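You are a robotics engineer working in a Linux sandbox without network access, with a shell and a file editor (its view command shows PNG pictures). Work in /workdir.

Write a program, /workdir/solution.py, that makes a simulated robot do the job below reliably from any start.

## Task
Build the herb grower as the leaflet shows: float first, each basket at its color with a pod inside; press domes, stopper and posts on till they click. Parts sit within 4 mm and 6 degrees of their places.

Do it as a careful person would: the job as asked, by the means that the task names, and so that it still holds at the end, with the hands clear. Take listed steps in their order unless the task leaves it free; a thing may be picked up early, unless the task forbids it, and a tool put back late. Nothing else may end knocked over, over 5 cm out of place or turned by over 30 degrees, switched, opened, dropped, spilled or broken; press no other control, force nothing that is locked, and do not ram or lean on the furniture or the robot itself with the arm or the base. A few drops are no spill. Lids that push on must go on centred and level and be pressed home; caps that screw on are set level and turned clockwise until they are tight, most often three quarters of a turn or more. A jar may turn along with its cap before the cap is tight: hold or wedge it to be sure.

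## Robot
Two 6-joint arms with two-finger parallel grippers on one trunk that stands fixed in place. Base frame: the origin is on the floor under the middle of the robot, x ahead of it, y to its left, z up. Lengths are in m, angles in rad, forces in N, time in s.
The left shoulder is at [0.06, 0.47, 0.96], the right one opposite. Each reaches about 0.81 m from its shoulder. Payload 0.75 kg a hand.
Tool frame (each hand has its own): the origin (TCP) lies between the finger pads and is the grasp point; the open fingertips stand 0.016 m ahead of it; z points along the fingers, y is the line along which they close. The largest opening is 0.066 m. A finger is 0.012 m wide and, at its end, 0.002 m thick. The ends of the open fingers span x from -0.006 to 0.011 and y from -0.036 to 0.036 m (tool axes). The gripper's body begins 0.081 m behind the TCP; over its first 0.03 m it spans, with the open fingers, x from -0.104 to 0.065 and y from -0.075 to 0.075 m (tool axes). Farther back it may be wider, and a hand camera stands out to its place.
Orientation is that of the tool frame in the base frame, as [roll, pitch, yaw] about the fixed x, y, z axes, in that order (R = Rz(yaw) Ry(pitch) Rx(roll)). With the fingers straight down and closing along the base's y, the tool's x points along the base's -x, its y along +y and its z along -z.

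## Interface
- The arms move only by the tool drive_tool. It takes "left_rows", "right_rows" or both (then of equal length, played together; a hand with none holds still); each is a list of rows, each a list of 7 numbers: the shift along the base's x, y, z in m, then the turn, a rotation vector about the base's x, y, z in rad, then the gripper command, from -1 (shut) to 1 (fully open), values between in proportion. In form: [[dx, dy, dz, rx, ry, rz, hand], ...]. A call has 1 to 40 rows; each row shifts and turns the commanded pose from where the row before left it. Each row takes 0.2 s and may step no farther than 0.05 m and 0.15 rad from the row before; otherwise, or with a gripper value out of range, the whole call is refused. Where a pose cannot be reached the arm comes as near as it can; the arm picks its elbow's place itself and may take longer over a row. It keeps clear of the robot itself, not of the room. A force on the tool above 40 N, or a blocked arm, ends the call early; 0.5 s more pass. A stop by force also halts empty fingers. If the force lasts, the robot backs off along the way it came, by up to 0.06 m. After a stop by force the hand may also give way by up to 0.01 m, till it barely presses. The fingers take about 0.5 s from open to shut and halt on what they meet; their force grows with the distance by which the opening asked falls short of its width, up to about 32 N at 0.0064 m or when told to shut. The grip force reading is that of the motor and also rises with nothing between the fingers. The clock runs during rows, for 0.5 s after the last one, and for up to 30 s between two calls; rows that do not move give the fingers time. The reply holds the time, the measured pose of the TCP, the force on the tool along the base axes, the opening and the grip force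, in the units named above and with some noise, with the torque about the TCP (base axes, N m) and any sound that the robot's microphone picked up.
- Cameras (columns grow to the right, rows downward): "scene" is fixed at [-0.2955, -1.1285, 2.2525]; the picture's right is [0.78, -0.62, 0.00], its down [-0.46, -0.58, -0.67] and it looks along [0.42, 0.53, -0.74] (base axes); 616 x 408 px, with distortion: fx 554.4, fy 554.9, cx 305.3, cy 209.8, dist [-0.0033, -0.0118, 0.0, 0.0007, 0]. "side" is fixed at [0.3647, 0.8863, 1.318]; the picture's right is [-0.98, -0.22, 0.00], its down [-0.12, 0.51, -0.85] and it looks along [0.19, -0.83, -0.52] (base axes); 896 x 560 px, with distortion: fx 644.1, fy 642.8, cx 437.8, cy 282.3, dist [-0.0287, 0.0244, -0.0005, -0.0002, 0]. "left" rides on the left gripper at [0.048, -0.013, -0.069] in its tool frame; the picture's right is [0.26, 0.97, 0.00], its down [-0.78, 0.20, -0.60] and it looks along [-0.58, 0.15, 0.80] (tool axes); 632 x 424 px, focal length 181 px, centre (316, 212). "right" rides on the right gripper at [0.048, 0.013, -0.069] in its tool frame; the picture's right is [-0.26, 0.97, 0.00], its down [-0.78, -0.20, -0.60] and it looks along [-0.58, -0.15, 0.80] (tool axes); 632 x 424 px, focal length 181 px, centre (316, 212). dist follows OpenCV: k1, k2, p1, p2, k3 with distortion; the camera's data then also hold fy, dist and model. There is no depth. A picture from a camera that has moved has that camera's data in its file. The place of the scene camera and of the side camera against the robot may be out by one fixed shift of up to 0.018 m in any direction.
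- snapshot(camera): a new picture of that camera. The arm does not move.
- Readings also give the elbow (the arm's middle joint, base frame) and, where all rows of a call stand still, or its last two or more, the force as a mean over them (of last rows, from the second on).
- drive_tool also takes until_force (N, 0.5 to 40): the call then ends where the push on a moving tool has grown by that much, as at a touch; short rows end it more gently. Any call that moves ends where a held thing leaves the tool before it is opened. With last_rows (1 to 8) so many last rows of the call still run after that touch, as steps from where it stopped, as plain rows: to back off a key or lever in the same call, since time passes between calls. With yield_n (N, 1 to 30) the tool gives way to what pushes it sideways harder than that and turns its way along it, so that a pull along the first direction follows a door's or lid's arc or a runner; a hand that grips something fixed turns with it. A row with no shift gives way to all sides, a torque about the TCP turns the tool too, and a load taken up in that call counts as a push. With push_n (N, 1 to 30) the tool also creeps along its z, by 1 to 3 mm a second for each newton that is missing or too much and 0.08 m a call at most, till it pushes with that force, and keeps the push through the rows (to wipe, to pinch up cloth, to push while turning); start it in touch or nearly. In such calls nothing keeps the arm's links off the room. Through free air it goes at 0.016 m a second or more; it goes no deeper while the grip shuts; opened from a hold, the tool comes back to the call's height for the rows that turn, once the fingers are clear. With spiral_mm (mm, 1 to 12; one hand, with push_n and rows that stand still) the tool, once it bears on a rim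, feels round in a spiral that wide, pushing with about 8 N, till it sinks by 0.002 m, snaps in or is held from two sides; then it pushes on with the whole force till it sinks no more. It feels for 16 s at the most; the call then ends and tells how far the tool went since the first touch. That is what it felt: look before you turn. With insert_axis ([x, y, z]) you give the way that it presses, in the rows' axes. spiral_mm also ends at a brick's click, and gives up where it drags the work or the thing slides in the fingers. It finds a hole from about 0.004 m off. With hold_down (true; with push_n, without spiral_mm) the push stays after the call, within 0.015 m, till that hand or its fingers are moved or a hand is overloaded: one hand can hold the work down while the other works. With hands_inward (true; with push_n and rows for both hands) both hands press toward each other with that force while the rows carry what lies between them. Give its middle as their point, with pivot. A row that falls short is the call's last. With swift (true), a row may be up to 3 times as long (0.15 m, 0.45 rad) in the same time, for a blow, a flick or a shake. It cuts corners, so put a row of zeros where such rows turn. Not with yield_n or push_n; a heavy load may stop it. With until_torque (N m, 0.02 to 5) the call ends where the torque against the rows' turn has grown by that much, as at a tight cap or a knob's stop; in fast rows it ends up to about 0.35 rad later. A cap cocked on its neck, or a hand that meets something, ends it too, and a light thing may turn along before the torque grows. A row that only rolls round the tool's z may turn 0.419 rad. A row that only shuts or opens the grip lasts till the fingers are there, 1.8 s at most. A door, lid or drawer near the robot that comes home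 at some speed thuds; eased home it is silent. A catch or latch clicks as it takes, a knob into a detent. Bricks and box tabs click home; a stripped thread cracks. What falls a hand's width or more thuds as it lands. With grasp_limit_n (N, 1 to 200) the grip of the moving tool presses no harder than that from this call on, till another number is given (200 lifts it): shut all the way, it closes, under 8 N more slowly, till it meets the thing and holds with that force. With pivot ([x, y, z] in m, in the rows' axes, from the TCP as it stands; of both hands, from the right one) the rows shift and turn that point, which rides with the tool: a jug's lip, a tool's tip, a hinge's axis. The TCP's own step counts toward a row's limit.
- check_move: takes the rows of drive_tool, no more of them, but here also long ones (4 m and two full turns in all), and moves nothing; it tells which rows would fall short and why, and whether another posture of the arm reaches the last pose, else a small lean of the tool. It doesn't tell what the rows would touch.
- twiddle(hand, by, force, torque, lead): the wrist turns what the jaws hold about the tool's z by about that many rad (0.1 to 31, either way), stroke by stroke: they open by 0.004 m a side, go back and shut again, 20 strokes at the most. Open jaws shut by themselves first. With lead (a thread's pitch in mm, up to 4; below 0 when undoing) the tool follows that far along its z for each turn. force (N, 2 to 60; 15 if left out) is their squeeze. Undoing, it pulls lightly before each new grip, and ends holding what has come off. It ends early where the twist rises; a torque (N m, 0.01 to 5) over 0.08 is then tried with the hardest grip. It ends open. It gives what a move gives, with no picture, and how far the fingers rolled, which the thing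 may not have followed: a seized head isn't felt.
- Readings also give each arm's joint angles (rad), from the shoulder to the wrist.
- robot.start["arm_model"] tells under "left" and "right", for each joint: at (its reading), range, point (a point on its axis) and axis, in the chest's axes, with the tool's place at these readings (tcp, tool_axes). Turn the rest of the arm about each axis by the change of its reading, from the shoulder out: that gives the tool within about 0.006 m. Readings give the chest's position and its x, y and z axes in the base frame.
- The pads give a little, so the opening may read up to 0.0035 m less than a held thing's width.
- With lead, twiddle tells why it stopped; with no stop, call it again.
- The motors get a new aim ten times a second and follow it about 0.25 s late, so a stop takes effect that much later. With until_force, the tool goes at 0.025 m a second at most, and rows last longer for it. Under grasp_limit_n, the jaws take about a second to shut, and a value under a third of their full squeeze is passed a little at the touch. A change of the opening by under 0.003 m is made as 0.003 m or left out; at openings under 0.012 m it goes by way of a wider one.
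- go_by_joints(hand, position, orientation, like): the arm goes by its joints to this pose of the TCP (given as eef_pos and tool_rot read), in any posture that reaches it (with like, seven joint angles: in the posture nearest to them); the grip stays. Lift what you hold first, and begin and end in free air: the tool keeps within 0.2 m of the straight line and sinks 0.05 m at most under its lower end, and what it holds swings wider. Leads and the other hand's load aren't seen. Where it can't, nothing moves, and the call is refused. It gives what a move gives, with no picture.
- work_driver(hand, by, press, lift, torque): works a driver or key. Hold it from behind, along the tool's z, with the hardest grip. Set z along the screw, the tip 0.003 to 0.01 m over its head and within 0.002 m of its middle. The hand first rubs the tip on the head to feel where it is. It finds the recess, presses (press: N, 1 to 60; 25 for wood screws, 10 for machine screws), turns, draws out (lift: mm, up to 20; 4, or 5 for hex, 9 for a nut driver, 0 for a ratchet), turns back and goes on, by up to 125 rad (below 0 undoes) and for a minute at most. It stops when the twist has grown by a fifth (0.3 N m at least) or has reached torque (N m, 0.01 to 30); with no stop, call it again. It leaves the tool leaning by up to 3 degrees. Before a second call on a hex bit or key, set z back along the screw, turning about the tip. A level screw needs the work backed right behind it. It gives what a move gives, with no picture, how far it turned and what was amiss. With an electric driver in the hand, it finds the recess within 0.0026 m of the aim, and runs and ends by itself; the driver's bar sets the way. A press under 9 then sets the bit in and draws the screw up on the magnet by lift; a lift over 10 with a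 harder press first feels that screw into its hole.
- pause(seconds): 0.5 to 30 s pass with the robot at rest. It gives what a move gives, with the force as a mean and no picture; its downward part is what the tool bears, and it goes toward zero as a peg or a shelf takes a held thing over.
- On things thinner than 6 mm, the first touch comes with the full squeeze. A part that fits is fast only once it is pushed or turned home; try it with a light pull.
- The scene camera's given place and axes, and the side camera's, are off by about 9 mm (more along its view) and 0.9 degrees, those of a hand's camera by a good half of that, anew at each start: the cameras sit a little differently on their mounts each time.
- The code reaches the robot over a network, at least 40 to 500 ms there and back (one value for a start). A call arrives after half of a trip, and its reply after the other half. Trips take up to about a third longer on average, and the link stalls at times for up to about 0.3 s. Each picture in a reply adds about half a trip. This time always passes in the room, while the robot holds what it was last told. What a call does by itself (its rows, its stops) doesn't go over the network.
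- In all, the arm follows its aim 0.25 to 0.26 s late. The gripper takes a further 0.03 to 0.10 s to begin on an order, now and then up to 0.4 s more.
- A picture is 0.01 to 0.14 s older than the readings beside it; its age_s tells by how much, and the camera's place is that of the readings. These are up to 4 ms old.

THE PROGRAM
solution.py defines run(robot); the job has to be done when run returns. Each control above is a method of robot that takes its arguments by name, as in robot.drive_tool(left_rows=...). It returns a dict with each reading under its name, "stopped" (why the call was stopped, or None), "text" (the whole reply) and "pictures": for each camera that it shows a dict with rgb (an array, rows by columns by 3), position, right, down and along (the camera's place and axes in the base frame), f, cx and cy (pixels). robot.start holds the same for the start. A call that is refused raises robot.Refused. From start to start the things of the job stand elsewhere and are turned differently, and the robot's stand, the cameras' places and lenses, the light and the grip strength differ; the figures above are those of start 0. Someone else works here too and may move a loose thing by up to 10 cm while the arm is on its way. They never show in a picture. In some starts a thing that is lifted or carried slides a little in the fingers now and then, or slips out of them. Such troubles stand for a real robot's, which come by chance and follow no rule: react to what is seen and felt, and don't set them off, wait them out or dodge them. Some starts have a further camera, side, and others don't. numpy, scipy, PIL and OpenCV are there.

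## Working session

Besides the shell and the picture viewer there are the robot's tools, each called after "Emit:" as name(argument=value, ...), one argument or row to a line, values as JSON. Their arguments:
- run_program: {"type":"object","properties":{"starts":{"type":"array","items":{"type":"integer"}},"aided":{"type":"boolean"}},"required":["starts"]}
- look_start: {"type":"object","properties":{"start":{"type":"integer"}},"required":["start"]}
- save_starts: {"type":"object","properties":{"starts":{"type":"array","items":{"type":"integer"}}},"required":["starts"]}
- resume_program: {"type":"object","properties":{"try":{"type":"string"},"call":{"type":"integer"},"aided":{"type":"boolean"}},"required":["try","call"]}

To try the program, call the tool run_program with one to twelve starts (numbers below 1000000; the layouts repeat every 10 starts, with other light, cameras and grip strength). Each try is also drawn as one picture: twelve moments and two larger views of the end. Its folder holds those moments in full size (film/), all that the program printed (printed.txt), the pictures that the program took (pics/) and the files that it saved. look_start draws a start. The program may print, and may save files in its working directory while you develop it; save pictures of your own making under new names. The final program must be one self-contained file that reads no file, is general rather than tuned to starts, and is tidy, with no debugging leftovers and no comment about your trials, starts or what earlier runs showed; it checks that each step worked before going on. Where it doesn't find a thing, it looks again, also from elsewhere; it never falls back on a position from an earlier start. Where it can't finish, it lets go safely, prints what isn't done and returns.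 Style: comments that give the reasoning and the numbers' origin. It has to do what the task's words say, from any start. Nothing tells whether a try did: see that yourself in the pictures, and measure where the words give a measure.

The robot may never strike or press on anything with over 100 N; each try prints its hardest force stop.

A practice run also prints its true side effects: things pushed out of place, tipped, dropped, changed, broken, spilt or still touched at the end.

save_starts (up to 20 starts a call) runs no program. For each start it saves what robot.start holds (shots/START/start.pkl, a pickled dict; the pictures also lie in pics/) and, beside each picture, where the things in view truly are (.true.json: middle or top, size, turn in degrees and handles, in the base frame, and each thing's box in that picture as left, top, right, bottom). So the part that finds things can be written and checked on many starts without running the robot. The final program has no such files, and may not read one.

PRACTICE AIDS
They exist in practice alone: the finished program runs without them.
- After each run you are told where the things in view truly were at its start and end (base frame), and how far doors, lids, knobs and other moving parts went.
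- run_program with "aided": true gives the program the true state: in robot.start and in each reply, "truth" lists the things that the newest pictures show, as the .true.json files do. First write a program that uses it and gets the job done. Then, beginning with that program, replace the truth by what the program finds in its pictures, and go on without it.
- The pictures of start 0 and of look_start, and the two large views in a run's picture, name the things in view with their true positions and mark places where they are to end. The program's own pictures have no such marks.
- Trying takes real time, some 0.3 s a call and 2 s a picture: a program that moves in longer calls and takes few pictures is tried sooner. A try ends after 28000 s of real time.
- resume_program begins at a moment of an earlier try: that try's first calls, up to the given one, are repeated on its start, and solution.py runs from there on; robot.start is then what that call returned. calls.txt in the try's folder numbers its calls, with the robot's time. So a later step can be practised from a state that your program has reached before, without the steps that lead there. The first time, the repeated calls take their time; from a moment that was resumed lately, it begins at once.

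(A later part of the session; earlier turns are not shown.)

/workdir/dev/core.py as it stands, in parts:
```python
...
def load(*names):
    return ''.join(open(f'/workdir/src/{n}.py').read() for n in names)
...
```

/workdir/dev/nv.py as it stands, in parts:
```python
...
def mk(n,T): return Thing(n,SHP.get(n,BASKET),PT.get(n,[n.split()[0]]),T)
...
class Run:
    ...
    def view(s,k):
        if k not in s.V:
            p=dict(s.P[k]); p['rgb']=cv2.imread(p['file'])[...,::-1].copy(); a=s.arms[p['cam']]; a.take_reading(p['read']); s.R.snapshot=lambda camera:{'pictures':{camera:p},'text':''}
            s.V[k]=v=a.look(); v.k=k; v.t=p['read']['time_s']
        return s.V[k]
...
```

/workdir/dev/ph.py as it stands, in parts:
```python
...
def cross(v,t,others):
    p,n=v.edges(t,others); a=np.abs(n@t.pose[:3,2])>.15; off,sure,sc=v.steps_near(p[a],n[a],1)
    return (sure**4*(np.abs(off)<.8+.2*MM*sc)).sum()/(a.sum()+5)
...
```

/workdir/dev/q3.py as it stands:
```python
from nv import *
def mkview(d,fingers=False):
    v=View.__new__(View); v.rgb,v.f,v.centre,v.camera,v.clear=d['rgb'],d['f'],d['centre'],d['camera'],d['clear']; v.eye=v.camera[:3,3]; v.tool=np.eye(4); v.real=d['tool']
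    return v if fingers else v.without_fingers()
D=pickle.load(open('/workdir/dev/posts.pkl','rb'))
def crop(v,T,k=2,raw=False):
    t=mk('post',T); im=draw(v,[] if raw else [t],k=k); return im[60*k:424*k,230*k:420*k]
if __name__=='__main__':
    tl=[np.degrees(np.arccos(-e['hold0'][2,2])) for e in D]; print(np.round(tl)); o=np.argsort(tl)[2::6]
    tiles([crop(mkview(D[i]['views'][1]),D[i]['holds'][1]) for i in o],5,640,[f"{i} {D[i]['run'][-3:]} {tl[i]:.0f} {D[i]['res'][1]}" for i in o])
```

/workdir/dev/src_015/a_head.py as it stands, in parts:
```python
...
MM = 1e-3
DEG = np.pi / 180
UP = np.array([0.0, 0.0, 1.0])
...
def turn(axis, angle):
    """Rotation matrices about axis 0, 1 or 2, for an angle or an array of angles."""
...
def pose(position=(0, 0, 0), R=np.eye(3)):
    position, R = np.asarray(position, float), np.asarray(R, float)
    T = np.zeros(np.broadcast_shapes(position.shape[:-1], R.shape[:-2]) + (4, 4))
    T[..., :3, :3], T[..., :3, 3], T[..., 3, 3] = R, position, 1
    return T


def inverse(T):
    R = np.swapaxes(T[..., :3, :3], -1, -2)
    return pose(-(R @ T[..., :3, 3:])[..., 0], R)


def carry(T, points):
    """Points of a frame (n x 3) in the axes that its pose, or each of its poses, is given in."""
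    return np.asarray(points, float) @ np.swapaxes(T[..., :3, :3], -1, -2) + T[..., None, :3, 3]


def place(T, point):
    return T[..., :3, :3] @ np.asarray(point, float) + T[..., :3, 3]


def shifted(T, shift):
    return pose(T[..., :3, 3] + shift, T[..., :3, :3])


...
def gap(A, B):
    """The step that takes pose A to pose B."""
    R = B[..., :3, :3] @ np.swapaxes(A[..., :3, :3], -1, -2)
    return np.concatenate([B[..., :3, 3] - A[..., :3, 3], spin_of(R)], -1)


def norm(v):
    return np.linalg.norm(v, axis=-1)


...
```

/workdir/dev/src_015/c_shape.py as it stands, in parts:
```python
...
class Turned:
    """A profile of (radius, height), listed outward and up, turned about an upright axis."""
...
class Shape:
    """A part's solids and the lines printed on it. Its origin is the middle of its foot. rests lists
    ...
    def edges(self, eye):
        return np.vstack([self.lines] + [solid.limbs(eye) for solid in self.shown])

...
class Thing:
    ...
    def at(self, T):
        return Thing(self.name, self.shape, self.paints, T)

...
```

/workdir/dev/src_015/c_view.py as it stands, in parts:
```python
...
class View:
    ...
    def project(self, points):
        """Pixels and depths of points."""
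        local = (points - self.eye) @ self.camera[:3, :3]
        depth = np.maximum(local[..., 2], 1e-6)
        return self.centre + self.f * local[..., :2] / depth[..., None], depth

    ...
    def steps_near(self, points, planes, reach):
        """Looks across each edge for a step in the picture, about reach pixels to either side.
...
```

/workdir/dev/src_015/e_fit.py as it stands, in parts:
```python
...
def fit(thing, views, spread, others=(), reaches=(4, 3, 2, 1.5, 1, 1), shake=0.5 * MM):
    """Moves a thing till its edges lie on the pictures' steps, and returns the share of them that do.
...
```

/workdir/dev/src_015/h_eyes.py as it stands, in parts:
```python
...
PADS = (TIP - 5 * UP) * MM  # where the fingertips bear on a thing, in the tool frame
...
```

View /workdir/v/a.png

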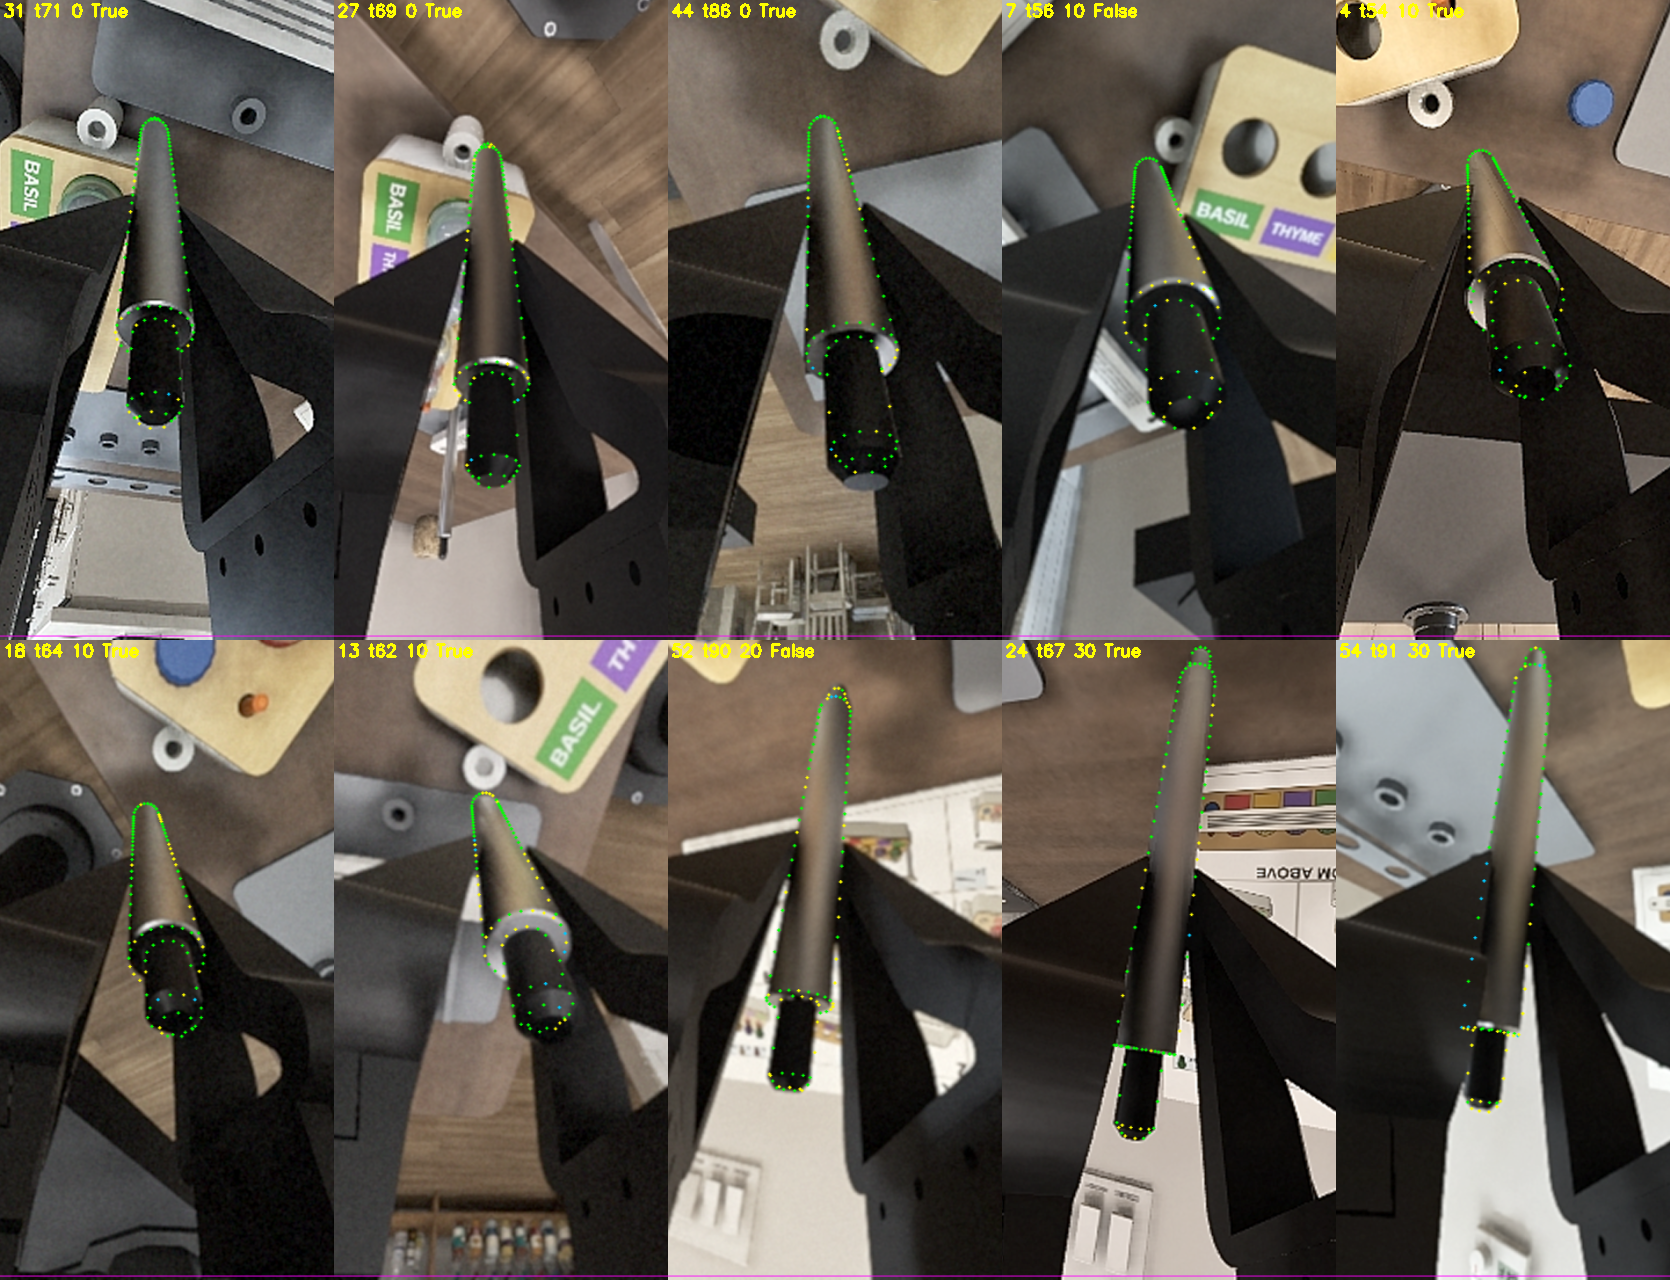

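```bash
cd /workdir/dev && cat > q4.py <<'E'
from q3 import *
def ends(thing,view):
    points, planes = view.edges(thing, [])
    across = np.abs(planes @ thing.pose[:3, 2]) > 0.15
    low=(points-thing.middle)@thing.pose[:3,2]<0
    h=(points-thing.pose[:3,3])@thing.pose[:3,2]
    off, sure, scale = view.steps_near(points, planes, 1)
    good=sure**2*np.exp(-(off/(.8+.2*MM*scale))**2)
    a=low&(h<.0185); b=across&~low; c=low&(h>=.0185)&(h<.05)
    return [good[m].sum()/(m.sum()+2) for m in (a,b,c)]
def hyps(views,hold0,slides=(0,-4,4,8,12,16,20),swings=range(-15,16,3)):
    out=[]; R=np.eye(3); down=-hold0[:3,2]
    for slide in slides:
      for swing in swings:
        t=mk('post',shifted(pose(PADS,turn(1,swing*DEG))@pose(-PADS)@hold0,slide*MM*down))
        S=np.zeros((6,7)); S[:3,:3]=R*[1*MM,.5*MM,1*MM]; S[3:,3:6]=R*np.array([1,2,1])*DEG
        S[:3,3:6],S[:3,6]=np.cross(S[3:,3:6].T,t.pose[:3,3]-PADS).T,down*2.5*MM
        e=fit(t,views,S,[],shake=.15*MM,reaches=(3,2,1.5,1,1))
        out.append((e,*np.mean([ends(t,v) for v in views],0),gap(hold0,t.pose)[4]/DEG,(place(t.pose@inverse(hold0),PADS)-PADS)@down/MM,t.pose))
    return out
if __name__=='__main__':
    k=int(sys.argv[1]); O={}
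    for i,e in list(enumerate(D))[k::2]:
        V=[mkview(v) for v in e['views']]
        O[i]=[hyps([v],e['hold0']) for v in V]+[hyps(V[:2],e['hold0'])]
    pickle.dump(O,open(f'/tmp/h{k}.pkl','wb'))
E
export OMP_NUM_THREADS=1; time (python q4.py 0 & python q4.py 1; wait); cat > q5.py <<'E'
from q3 import *
O={**pickle.load(open('/tmp/h0.pkl','rb')),**pickle.load(open('/tmp/h1.pkl','rb'))}
def best(H,w=(.5,1,.7,.3),p=(.015,.004)): return max(H,key=lambda h:np.dot(w,h[:4])-p[0]*min(abs(h[4]),6)-p[1]*abs(h[5]))
def px(v,T): return v.project(T[:3,3])[0]
if __name__=='__main__':
  for i,e in enumerate(D):
    s=f"{i} {e['run'][-3:]} t{np.degrees(np.arcsin(e['hold0'][0,2])):.0f} "
    for k,H in enumerate(O[i]):
        b=best(H); s+=f"| {b[4]:+.1f}/{b[5]:+.0f} ({b[1]*10:.0f}{b[2]*10:.0f})"
        if k<len(e['holds']) and e['res'][k] is not None: s+=f" {'OK' if e['res'][k] else 'MISS'} d{(e['holds'][k][0,3]-b[6][0,3])*1000:+.1f}"
    print(s)
E
python q5.py
```

```text
0 t52 t10 | -0.6/+4 (66)| -1.1/+2 (76) OK d+2.1| -1.4/+4 (65)
1 t52 t-30 | -2.3/+0 (56)| -2.0/+1 (55)| -2.6/+1 (66)| -2.2/+0 (56)
2 t52 t-30 | -3.1/+2 (54)| -2.4/+1 (65) MISS d+5.9| +0.1/+0 (53) MISS d+1.1| +0.9/+1 (45) MISS d-0.1| +2.3/+1 (46) OK d-1.1| -2.2/+1 (55)
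3 t54 t-30 | -1.8/-3 (67)| -2.3/-3 (46) OK d+0.6| -2.3/-3 (67)
4 t54 t10 | -1.7/-3 (77)| -0.9/-2 (66) OK d-0.2| -1.6/+0 (74)
5 t55 t9 | -1.6/-1 (65)| -1.2/+0 (55) MISS d+2.0| -5.1/-2 (65) OK d+0.6| -2.0/+1 (63)
6 t55 t10 | +0.5/-2 (56)| -0.3/-3 (65) OK d-0.3| +0.1/-3 (65)
7 t56 t10 | -0.7/+2 (54)| -2.1/-1 (66) MISS d+0.2| -5.2/-2 (65) OK d-0.8| -1.7/-5 (63)
8 t56 t-0 | -2.6/-4 (65)| -2.7/-3 (74) OK d+0.2| -2.7/-6 (64)
9 t60 t-0 | -0.3/-3 (76)| -0.3/-3 (66) OK d+0.4| -0.6/-4 (76)
10 t60 t20 | +2.4/+3 (44)| +3.0/+3 (34) MISS d-3.6| +1.8/+11 (53) MISS d+2.0| -1.2/+0 (04) MISS d-3.2| -3.9/-0 (05) OK d+4.2| +2.7/-4 (33)
11 t61 t-0 | -0.5/-2 (66)| -0.2/-2 (76) OK d+0.1| -0.3/-3 (66)
12 t61 t-40 | -0.3/-0 (66)| -0.0/-1 (56) MISS d-0.8| +2.5/-1 (56) OK d-0.1| -0.2/-1 (57)
13 t62 t10 | -0.5/-4 (55)| -0.7/-4 (65) OK d+0.8| -0.6/-5 (64)
14 t62 t-30 | -5.2/+16 (65)| -1.8/+5 (55) OK d-0.8| -1.5/+4 (55)
15 t63 t-10 | -2.6/-1 (65)| -2.6/+1 (45) OK d+1.1| -2.6/-1 (65)
16 t63 t0 | -3.3/+15 (76)| -3.0/+16 (77) MISS d+5.3| -12.1/+14 (86) MISS d+1.9| -12.0/+13 (57) MISS d+3.8| -11.2/+13 (66) OK d+1.3| -3.6/+14 (76)
17 t64 t-30 | +0.8/-1 (56)| -2.7/+11 (54) OK d-0.3| -2.4/+8 (64)
18 t64 t10 | +0.3/+1 (65)| +0.6/+2 (56) OK d+0.5| +1.1/+6 (75)
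19 t65 t10 | -0.3/-2 (64)| +1.0/+2 (75) OK d+1.3| +1.1/-1 (64)
20 t65 t10 | -0.6/-4 (63)| -0.4/-3 (65) OK d+0.2| -0.3/-3 (74)
21 t66 t10 | -1.1/+1 (56)| +0.4/+12 (64) OK d+0.7| -1.0/+1 (56)
22 t66 t-0 | +0.2/-2 (56)| -0.4/-2 (77) OK d+0.1| -0.2/-2 (66)
23 t67 t0 | +0.1/-0 (77)| +0.1/-0 (77) OK d-0.1| +0.0/-1 (76)
24 t67 t-30 | -0.2/-1 (67)| -0.6/-1 (68) OK d+0.6| -0.4/-1 (68)
25 t68 t-35 | -0.5/+0 (54)| -0.3/-1 (57) OK d+0.2| -0.3/-1 (57)
26 t68 t0 | -0.2/-0 (56)| -0.3/+1 (75) OK d+0.9| -0.1/-1 (66)
27 t69 t-0 | -0.4/-1 (67)| -0.8/-1 (66) OK d+0.7| -0.5/-2 (55)
28 t69 t-20 | -0.3/-1 (56)| -0.1/-1 (65) OK d+0.2| -0.1/-1 (55)
29 t70 t-0 | +0.3/+2 (76)| +0.4/+2 (56) OK d+0.8| +0.3/+1 (66)
30 t70 t-20 | -0.4/-1 (66)| -0.6/-2 (66) MISS d-4.1| +1.7/-1 (65) OK d+0.1| -0.0/-1 (66)
31 t71 t-0 | +0.3/-1 (77)| +0.2/-1 (87) OK d+0.4| +0.1/-2 (75)
32 t71 t-20 | -0.2/+5 (77)| -0.1/+6 (56) OK d+0.8| -0.1/+6 (67)
33 t73 t-10 | -1.3/+1 (66)| -1.2/+1 (56) OK d+0.2| -1.4/-0 (67)
34 t73 t-0 | -0.8/-0 (66)| -0.8/-0 (76) OK d+0.4| -0.8/-1 (77)
35 t75 t10 | -0.1/-0 (66)| -0.1/+1 (65) OK d+0.4| -0.1/-1 (64)
36 t75 t10 | +0.2/-3 (66)| -0.3/-4 (66) OK d+0.0| -0.2/-4 (76)
37 114 t-30 | +0.1/+1 (67)| -0.3/+1 (56) OK d+0.5| -0.3/+1 (67)
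38 114 t10 | +0.2/-2 (65)| +0.1/+1 (66) OK d+0.7| -0.1/+0 (54)
39 124 t-30 | -0.1/-2 (76)| -0.1/-2 (57) OK d-0.1| +0.2/-2 (66)
40 124 t10 | +0.2/-1 (76)| +0.1/-1 (46) OK d+0.3| +0.1/-2 (66)
41 134 t-30 | -0.1/-0 (77)| +0.1/-0 (57) OK d-0.0| -0.2/-1 (65)
42 134 t10 | -0.1/+2 (75)| -0.6/+1 (66) OK d+0.3| -0.4/+0 (66)
43 t86 t10 | +2.6/-2 (56)| +2.4/-2 (76) OK d+0.7| +2.4/-3 (66)
44 t86 t0 | -0.3/-1 (67)| -0.6/-1 (57) OK d+0.5| -0.3/-2 (65)
45 t87 t0 | +0.0/+2 (66)| +0.2/+2 (76) OK d+0.2| +0.1/+2 (76)
46 t87 t-30 | -0.2/+1 (55)| -0.6/+2 (64) OK d+1.0| -0.3/+2 (55)
47 t88 t-35 | +0.0/+1 (68)| -0.1/+1 (57) OK d-0.3| -0.2/+1 (57)
48 t88 t-0 | +0.3/-1 (66)| +0.2/-1 (77) OK d+0.5| +0.2/-1 (76)
49 t89 t-0 | -0.3/-3 (66)| -0.4/-2 (56) OK d+0.9| -0.0/+0 (65)
50 t89 t-20 | -0.6/-0 (55)| -0.6/-1 (65) OK d-0.1| -0.5/-1 (55)
51 t90 t-0 | -0.6/+4 (64)| +0.0/+1 (66) OK d-0.0| -0.1/+1 (65)
52 t90 t-20 | -0.4/+2 (44)| -0.0/+1 (46) MISS d-3.1| +3.0/-4 (54) MISS d+3.5| +3.9/+3 (53)| +4.7/-1 (54)| -1.9/+8 (63)
53 t91 t-1 | -0.1/+0 (76)| +0.3/+1 (76) OK d+0.1| +0.2/+0 (66)
54 t91 t-30 | -1.9/+6 (62)| -0.4/+1 (55) OK d-0.2| -0.6/-0 (62)
55 t92 t10 | +0.1/-3 (75)| -0.1/-3 (76) OK d-0.4| -0.1/-4 (75)
56 t92 t-35 | +0.1/-3 (47)| -0.2/-2 (55)| +0.1/-3 (56)
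57 t93 t-10 | +1.0/+1 (46)| -2.5/+1 (46) OK d-0.3| -3.1/+2 (44)
58 t93 t0 | -0.1/+2 (64)| -0.1/+2 (87) OK d+0.6| -0.2/+2 (75)
59 t95 t10 | +2.1/+2 (65)| +2.1/+2 (45) OK d+1.1| +1.5/+0 (56)
60 t95 t10 | -0.3/-1 (76)| +0.2/+3 (65) OK d+0.2| -0.2/-1 (74)
real	1m10.785s
user	2m13.849s
sys	0m0.489s
```

```bash
cd /workdir/dev && cat > q6.py <<'E'
from q5 import *
from q4 import ends
import q3
idx=[23,24,25,26,27,28,29,31,32,33,34,37,39,41,44,45,47,48,50,53,55,56,58,12]
items=[(mkview(D[i]['views'][k]),best(O[i][k])[6]) for i in idx for k in (0,1)]
def shape(p):
    R,c1,r,L,c2,r0,c0,c3,sh=p
    prof=[(0,0),(r0-c0,0),(r0,c0),(r0,18),(R-c3,18),(R,18+c3),(R,sh-c1),(R-c1,sh),(r,sh),(r,sh+L-c2),(r-c2,sh+L),(0,sh+L)]
    prof=[q for k,q in enumerate(prof) if k==0 or q!=prof[k-1]]
    return Shape(Turned(prof))
def score(p):
    s=shape(p); out=[]
    for v,T in items:
        t=Thing('post',s,[],T); S=np.zeros((6,7)); S[:3,:3]=np.diag([1,.5,1])*MM; S[3:,3:6]=np.diag([1,1,1])*DEG
        S[:3,3:6],S[:3,6]=np.cross(S[3:,3:6].T,T[:3,3]-PADS).T,T[:3,2]*2.5*MM
        e=fit(t,[v],S,[],shake=.15*MM,reaches=(2,1.5,1,1)); out.append([e,*ends(t,v)])
    return np.mean(out,0)
W=np.array([1,.7,1,.3])
p=np.array([7.4,0,4.2,16.5,1.7,4.3,0,0,158.]); b=score(p); print((b*100))
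steps=[.25,1,.2,.8,.6,.3,1,1,1]
for it in range(2):
  for k,st in enumerate(steps):
    for sg in (1,-1):
        imp=False
        while True:
            q=p.copy(); q[k]+=sg*st*(1 if it==0 else .5)
            if q[k]<0: break
            s=score(q)
            if s@W>b@W+.002: p,b,imp=q,s,True
            else: break
        if imp: break
  print(p.round(2).tolist(),b*100,flush=True)
E
time python q6.py
```

```text
[84.  60.8 54.8 65.1]
[7.4, 1.0, 4.2, 16.5, 2.3, 4.3, 0.0, 0.0, 158.0] [84.9 59.9 56.1 66.1]
[7.4, 0.5, 4.3, 16.9, 2.3, 3.85, 0.5, 0.0, 157.5] [85.9 61.  60.4 64.5]
real	0m11.798s
user	0m11.678s
sys	0m0.172s
```

```bash
cd /workdir/dev && cat > q7.py <<'E'
from q5 import *
def feats(T,view):
    thing=mk('post',T); points, planes = view.edges(thing, [])
    across = np.abs(planes @ T[:3, 2]) > 0.15; h=(points-T[:3,3])@T[:3,2]/MM
    off, sure, scale = view.steps_near(points, planes, 1)
    near=np.exp(-(off/(.8+.2*MM*scale))**2); F=[]
    for good in (sure**2*near,sure**8*near):
        F+=[good[m].sum()/(m.sum()+2) for m in (h<18.5,(h>18.5)&(h<50),across&(abs(h-158)<1),h>171,(h>159)&(h<171))]
    # brightness along the side that faces the camera
    e=place(inverse(T),view.eye); a=np.arctan2(e[1],e[0])+np.linspace(-.9,.9,5); u=np.c_[np.cos(a),np.sin(a),0*a]
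    def lum(r,hs): return np.log(view.at(view.rgb,view.project(carry(T,(r*u[:,None]+np.array(hs)[:,None]*UP).reshape(-1,3)*MM))[0]).mean(-1)+15)
    pin=lum(4.2,[160,161.5,163,166,169,171]); body=lum(7.4,[150,153,155,156.5])
    return F+[pin.mean(),pin.std(),body.mean(),lum(6.9,[158]).mean()]
if __name__=='__main__':
    X={}
    for i,e in enumerate(D):
        V=[mkview(v) for v in e['views']]
        X[i]=[np.array([[h[0],*feats(h[6],v),h[4],h[5]] for h in H]) for v,H in zip(V,O[i])]
        X[i].append(np.array([[h[0],*np.mean([feats(h[6],v) for v in V[:2]],0),h[4],h[5]] for h in O[i][-1]]))
    pickle.dump(X,open('/tmp/X.pkl','wb'))
E
python q7.py; cat > q8.py <<'E'
from q5 import *
from scipy.optimize import minimize
X=pickle.load(open('/tmp/X.pkl','rb'))
def design(x): return np.c_[x[:,:15],np.minimum(abs(x[:,15]),6),np.clip(abs(x[:,16])-2,0,6)]
data=[]
for i,e in enumerate(D):
    ok=[k for k,r in enumerate(e['res']) if r]
    if not ok: continue
    k=ok[0]
    for j in ([0,1,-1] if k==1 else [k]):
        err=np.array([norm(place(inverse(e['holds'][k]),h[6][:3,3])[:2]) for h in O[i][j]])*1000
        data.append((i,j,design(X[i][j]),err))
def loss(w,use):
    L=0
    for i,j,x,err in data:
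        s=x[:,use]@w; p=np.exp(s-s.max()); L-=np.log((p*(np.exp(-(err/2.2)**2)+1e-3)).sum()/p.sum())
    return L+.003*(w**2).sum()
for use in ([0,1,2,3,4,5,15,16],[0,1,2,6,7,8,9,10,15,16],list(range(17)),[1,2,8,9,11,15,16],[1,2,8,9,15,16],[1,2,8,9,11,14,15,16]):
    r=minimize(loss,np.zeros(len(use)),args=(use,)); bad=[(i,j,round(err[(x[:,use]@r.x).argmax()],1)) for i,j,x,err in data if err[(x[:,use]@r.x).argmax()]>2.5]
    print(round(r.fun,1),dict(zip(use,r.x.round(1).tolist())),len(data),[(i,j,float(b)) for i,j,b in bad])
E
python q8.py
```

```text
47.6 {0: 18.4, 1: 19.5, 2: 6.2, 3: 1.4, 4: 13.1, 5: 1.3, 15: -0.4, 16: -0.6} 160 [(3, 0, 3.9), (3, 1, 3.2), (3, -1, 4.2), (10, 4, 2.8), (12, 2, 2.6), (14, 0, 3.9), (14, 1, 3.3), (14, -1, 4.5), (17, -1, 2.6), (19, 0, 3.9)]
47.4 {0: 3.2, 1: 13.9, 2: 8.7, 6: 8.4, 7: 6.5, 8: -8.3, 9: 12.7, 10: 3.4, 15: -1.5, 16: -1.5} 160 [(3, 0, 3.9), (10, 4, 2.8), (12, 2, 4.0), (14, 0, 3.9), (14, 1, 4.7), (14, -1, 4.5), (19, 0, 3.9)]
43.2 {0: 13.8, 1: 14.0, 2: 3.5, 3: 3.1, 4: 2.8, 5: 5.1, 6: 4.5, 7: 2.6, 8: -4.3, 9: -0.9, 10: -3.0, 11: -3.4, 12: -5.3, 13: 6.2, 14: -3.6, 15: -0.6, 16: 0.1} 160 [(3, 0, 3.9), (3, -1, 4.2), (10, 4, 3.9), (12, 2, 4.0), (14, 0, 3.9), (14, 1, 4.7), (14, -1, 4.5), (19, 0, 3.9)]
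46.7 {1: 18.1, 2: 14.4, 8: -7.5, 9: 9.0, 11: -4.7, 15: -1.7, 16: -1.5} 160 [(3, 0, 3.9), (10, 4, 2.8), (12, 2, 4.0), (14, 0, 3.9), (14, 1, 4.7), (14, -1, 4.5), (19, 0, 3.9)]
48.2 {1: 19.5, 2: 13.5, 8: -6.9, 9: 13.3, 15: -1.5, 16: -1.5} 160 [(3, 0, 3.9), (10, 4, 2.8), (12, 2, 2.6), (14, 0, 3.9), (14, 1, 4.7), (14, -1, 4.5), (19, 0, 3.9)]
45.3 {1: 16.6, 2: 15.6, 8: -1.1, 9: 2.5, 11: -6.2, 14: -3.4, 15: -1.7, 16: -1.2} 160 [(3, 0, 3.9), (10, 4, 2.8), (12, 2, 4.0), (14, 0, 3.9), (14, 1, 4.7), (14, -1, 4.5), (19, 0, 3.9)]
```

```bash
cd /workdir && awk '/===== post/{f++} f==2' runs/015_start86/out.txt | cut -c1-150 | grep -v "\] \(inspect\|measure\|held\|line up\)" | sed -n 10,75p; echo; awk '/===== post/{f++} f==2' runs/012_start66/out.txt | cut -c1-120 | grep -E "shut|TROUBLE|locate|pushed|snap|short" | head -40
```

```text
1933 down [-0.8  0.4 -0.2  3.6  4.5  1.5] tilt 0.43
1934 shut post 13.3 14.8 29.5 [-1.3  0.4 -0.1  3.9  7.5  2.5]
1937 in hand post 0 0.9 0.3 first 0.9 0.3 [ 0.9  0.3 -1. ] [ 1.  -0.3  0. ] w 13.3
1937 picked post askew False False -1.5 0.9
1937 place post left True 0.8
1945 in hand post 24 0.84 0.3 first 0.77 0.3 [-0.4  0.1  2. ] [-0.  -0.2 -0. ] w 13.3
1945 confirm deck 0.87 1 [ 0.6 -1.6 -0.1] [ 0.   0.  -0.3]
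1945 confirm trough 0.88 1 [ 0.4 -0.   0. ] [-0.  -0.   0.4]
1948 above (0, 0) [-0.  -0.4 24.3  3.5 -1.4 -4.1] tilt 1.28
1950 lower 12.0 14.3 [ 0.3 -0.7 14.3 -0.9  0.  -2.2] [2.6, -2.2, 4.6]
1952 lower 4.5 8.52 [ 0.3 -1.1  8.5 -0.2  0.8 -2.5] [2.0, -4.1, 8.2]
1953 lower 4.5 6.09 [ 0.2 -0.7  6.1 -2.4 -1.4  0.3] [11.9, -13.2, -3.6]
1954 lower -3.0 3.14 [ 0.7 -1.2  3.1 -7.4 -3.6  2.4] [4.1, -3.8, 11.2]
1956 press 4.8 [-0.6  0.1 -0.8  1.3  2.8  2.2] [-10.3, 7.5, 8.7] 13.6
1957 press 9.6 [-0.3 -0.3 -2.3 -3.5  3.4  0.8] [6.7, -7.4, 19.7] 13.6
1958 press 14.4 [-0.8  0.2 -7.5 -0.8  6.3  2.7] [-2.4, 2.4, 21.2] 13.6
1960 short -4.71 [-0.2 -0.8 -4.7 -6.1  4.9  5.2]
1973 confirm deck 0.82 1 [ 0.4  0.7 -0.5] [ 0.  -0.   0.3]
1973 locate post 0.64 0.3 lean 3.54 [455.4  99.7 854.5] [ 5.3 -4.2 -2.9]
1973 confirm post 0.63 0.3 [-0.7  0.1 -1.1] [ 0.1 -1.  -0.3]
1976 confirm post 0.61 0.3 [ 1.3 -0.3  0.1] [-0.4  0.8  1.2]
1976   [226] hover
1984 down [ 0.4 -0.1 -0.2  0.9  2.5 -2.6] tilt 6.84
1985 shut post 0.0 8.4 20.4 [-0.2  0.5  0.5  2.9  4.7 -2.9]
1989 TROUBLE the fingers did not close well on the post
1996 confirm deck 0.93 1 [-0.2 -0.4 -0.1] [0. 0. 0.]
1996 locate post 0.7 0.3 lean 4.26 [452.8 107.9 858.1] [-3.   8.8  4.7]
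1996 confirm post 0.74 0.3 [ 0.  -0.3  1.4] [0.2 0.  0. ]
2000 confirm post 0.58 0.3 [0.3 0.2 0.1] [-0.2 -0.1  0.3]
2000   [229] hover
2005 down [-0.3 -0.9 -0.6 -4.6 -0.3 -1.1] tilt 3.41
2007 shut post 7.0 8.4 28.3 [-0.2 -1.2 -0.8 -6.7 -1.1 -1.1]
2010 press 6 [ 0.5 -1.1 -0.8 -3.7 -3.6  1.3] [9.1, -10.3, 17.5] 4.9
2012 press 11 [-0.5 -1.5 -1.4 -8.9 -0.7 -3.7] [8.3, -7.1, 23.9] 3.8
2012    ! 955 stopped in row 1 (left hand): the held thing left the tool; the commanded pose is now the measured one
2012 press 16 [-0.3  0.1 -1.5 -5.   0.8 -0.6] [3.4, -3.0, 3.5] 0.0
2014 pushed post [ 1.6  1.2  1.  -2.4 -3.   3.1]
2019 TROUBLE the post does not click
2026 locate post 0.7 0.3 lean 1.75 [446.5 104.2 862.1] [-3.4  0.8  4.8]
2026 seated? post [-3.4  0.8  4.8] 0.0 [0. 0.]
2034 confirm deck 0.94 1 [-0.1  0.3 -0.1] [-0.  0.  0.]
2034 locate post 0.67 0.3 lean 4.24 [442.6 105.4 860. ] [-3.8  0.9 -1.9]
2034 confirm post 0.68 0.3 [0.1 0.  0.1] [-0.2 -0.2 -0.1]
2038 confirm post 0.51 0.3 [-1.  -0.3 -0.1] [-0.2 -1.  -0.3]
2038   [234] hover
2044 down [ 0.5 -0.3 -0.9 -2.4 -3.1 -0.4] tilt 2.14
2046 shut post 0.0 8.4 22.4 [ 0.2 -0.6 -1.2 -5.3 -3.2 -0.2]
2050 TROUBLE the fingers did not close well on the post
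2055 confirm deck 0.89 1 [ 0.1 -0.2  0.1] [ 0. -0.  0.]
2055 locate post 0.66 0.3 lean 4.09 [453.3 108.  857.3] [11.4  3.1 -2.8]
2055 confirm post 0.64 0.3 [-0.5 -0.2  0.3] [ 0.1 -0.4  0.1]
2059 confirm post 0.62 0.3 [-0.1  0.3  0. ] [-0.3 -0.3  0.7]
2059   [237] hover
2065 down [ 0.  -2.   2.6 -7.9  2.2 -2.3] tilt 3.79
2067 down [-0.5 -0.7 -0.  -2.2  2.6 -2.6] tilt 3.79
2069 shut post 0.0 8.4 22.9 [-0.8 -1.  -0.1 -3.7  3.9 -2.4]
2073 TROUBLE the fingers did not close well on the post
2079 confirm deck 0.81 1 [ 1.4  0.7 -1.1] [ 0.  -0.  -0.1]
2079 locate post 0.76 0.3 lean 3.4 [447.2 107.6 858.7] [-6.8 -1.4  2.2]
2079 confirm post 0.87 0.3 [ 0.3 -0.5  0.9] [ 0.4  0.3 -0.2]
2084 confirm post 0.85 0.3 [-0.6 -0.2  0.1] [ 0.1 -0.   0.3]
2084   [240] hover
2090 down [ 0.3  0.   0.2 -2.7 -1.9  2.4] tilt 2.89
2092 shut post 7.5 8.4 29.0 [ 0.3  0.   0.1 -1.2 -3.3  2.2]
2095 press 6 [ 1.1 -0.2 -0.4 -4.1 -4.4  1. ] [8.8, -9.0, 18.0] 7.5
2096    ! 1004 heard: snap

2452 locate post 0.83 0.3 lean 0.37 [571.8 429.3 831.5] [ 0.7  0.6 -1. ]
2470 shut post 13.3 14.8 33.1 [ 0.6 -0.1 -1.  -1.  -2.5  2.3]
2496 short 3.69 [ 0.6 -0.4  3.7 -1.9  3.  -0.4]
2509 locate post 0.61 0.3 lean 3.57 [456.2 105.6 854. ] [ 7.   1.3 -3. ]
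2514 TROUBLE the post is not where it was
2521 locate post 0.62 0.3 lean 1.59 [454.7 107.9 856.3] [-0.6  3.3  3.3]
2526 TROUBLE the post is not where it was
2534 locate post 0.63 0.3 lean 4.1 [452.2 104.  854. ] [-1.9 -4.  -3.2]
2549 shut post 13.4 8.4 32.2 [-0.4  0.8 -1.8  3.1  2.1 -2.8]
2554 shut post 13.4 8.4 33.4 [ 0.6 -0.1  1.  -1.2 -2.3  6.1]
2560 shut post 13.4 8.4 33.0 [ 0.2 -0.   0.7  4.4  3.6  2.2]
2568 TROUBLE the fingers did not close well on the post
2576 locate post 0.62 0.3 lean 3.03 [452.6 104.1 851.1] [-1.4 -0.4 -1.3]
2587 shut post 13.4 8.4 33.6 [ 0.2 -0.7  1.4 -9.9 -4.2  1.2]
2592 shut post 13.4 8.4 33.0 [  0.8  -1.1   1.3 -11.3  -5.8  -0.4]
2597 shut post 13.4 8.4 32.9 [ 0.2 -0.3 -0.2 -3.4  3.1 -0.9]
2602 shut post 13.4 8.4 33.2 [-1.   1.  -1.7 -0.1  6.9 -1.3]
2607 shut post 13.3 8.4 32.5 [-0.2 -0.  -0.3 -4.9  4.4  0.2]
2612 shut post 13.3 8.4 32.8 [ 0.3 -0.8  0.5 -5.1 -3.4 -0.5]
2619 TROUBLE the fingers did not close well on the post
2641 shut post 13.6 8.4 33.2 [ 0.8  0.  -0.7 -4.5 -6.9  2.2]
2646 shut post 13.8 8.4 33.4 [0.3 0.2 0.7 2.6 1.6 3. ]
2651 shut post 13.5 8.4 33.2 [ 1.   0.2 -1.4 -3.1 -5.2  5.2]
2656 shut post 13.5 8.4 33.2 [ 0.9  0.6 -0.4  1.6 -4.4  0.5]
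2662 shut post 13.5 8.4 32.6 [ 1.   0.8  2.2  0.4 -6.   1.1]
2670 TROUBLE the fingers did not close well on the post
2677 TROUBLE the post does not click
2701 locate post 0.66 0.3 lean 2.73 [452.7 104.1 854.6] [-5.  -1.1  4. ]
2721 locate post 0.67 0.3 lean 5.14 [451.8 105.9 856. ] [-0.8  0.5  0.5]
2734 shut post 13.3 8.4 33.0 [ 1.2 -0.5 -1.   2.4 -0.3 -0.3]
2741 shut post 0.0 8.4 23.7 [-1.4  1.6 -2.9  7.   7.7 -0.2]
2745 TROUBLE the fingers did not close well on the post
2753 TROUBLE the post does not click
2762 locate post 0.6 0.3 lean 3.5 [447.6 105.3 856.9] [-3.7 -0.2  0.9]
2771 locate post 0.6 0.3 lean 2.07 [442.3 102.9 859.5] [-6.  -2.4  2.5]
2782 shut post 7.5 8.4 32.9 [-0.6 -0.2 -1.7 -0.2  9.8 -0.3]
2789    ! 1174 heard: snap
2790 pushed post [-1.6 -2.  -1.9  0.8 -8.7 -1.4]
2808 locate lamp bar 0.79 0.61 lean 1.98 [516.8 484.7 765.2] [0.2 0.  0.9]
2843 shut lamp bar 39.3 40.0 32.8 [ 1.  -0.2 -0.5 -0.4  2.2 -1.1]
```

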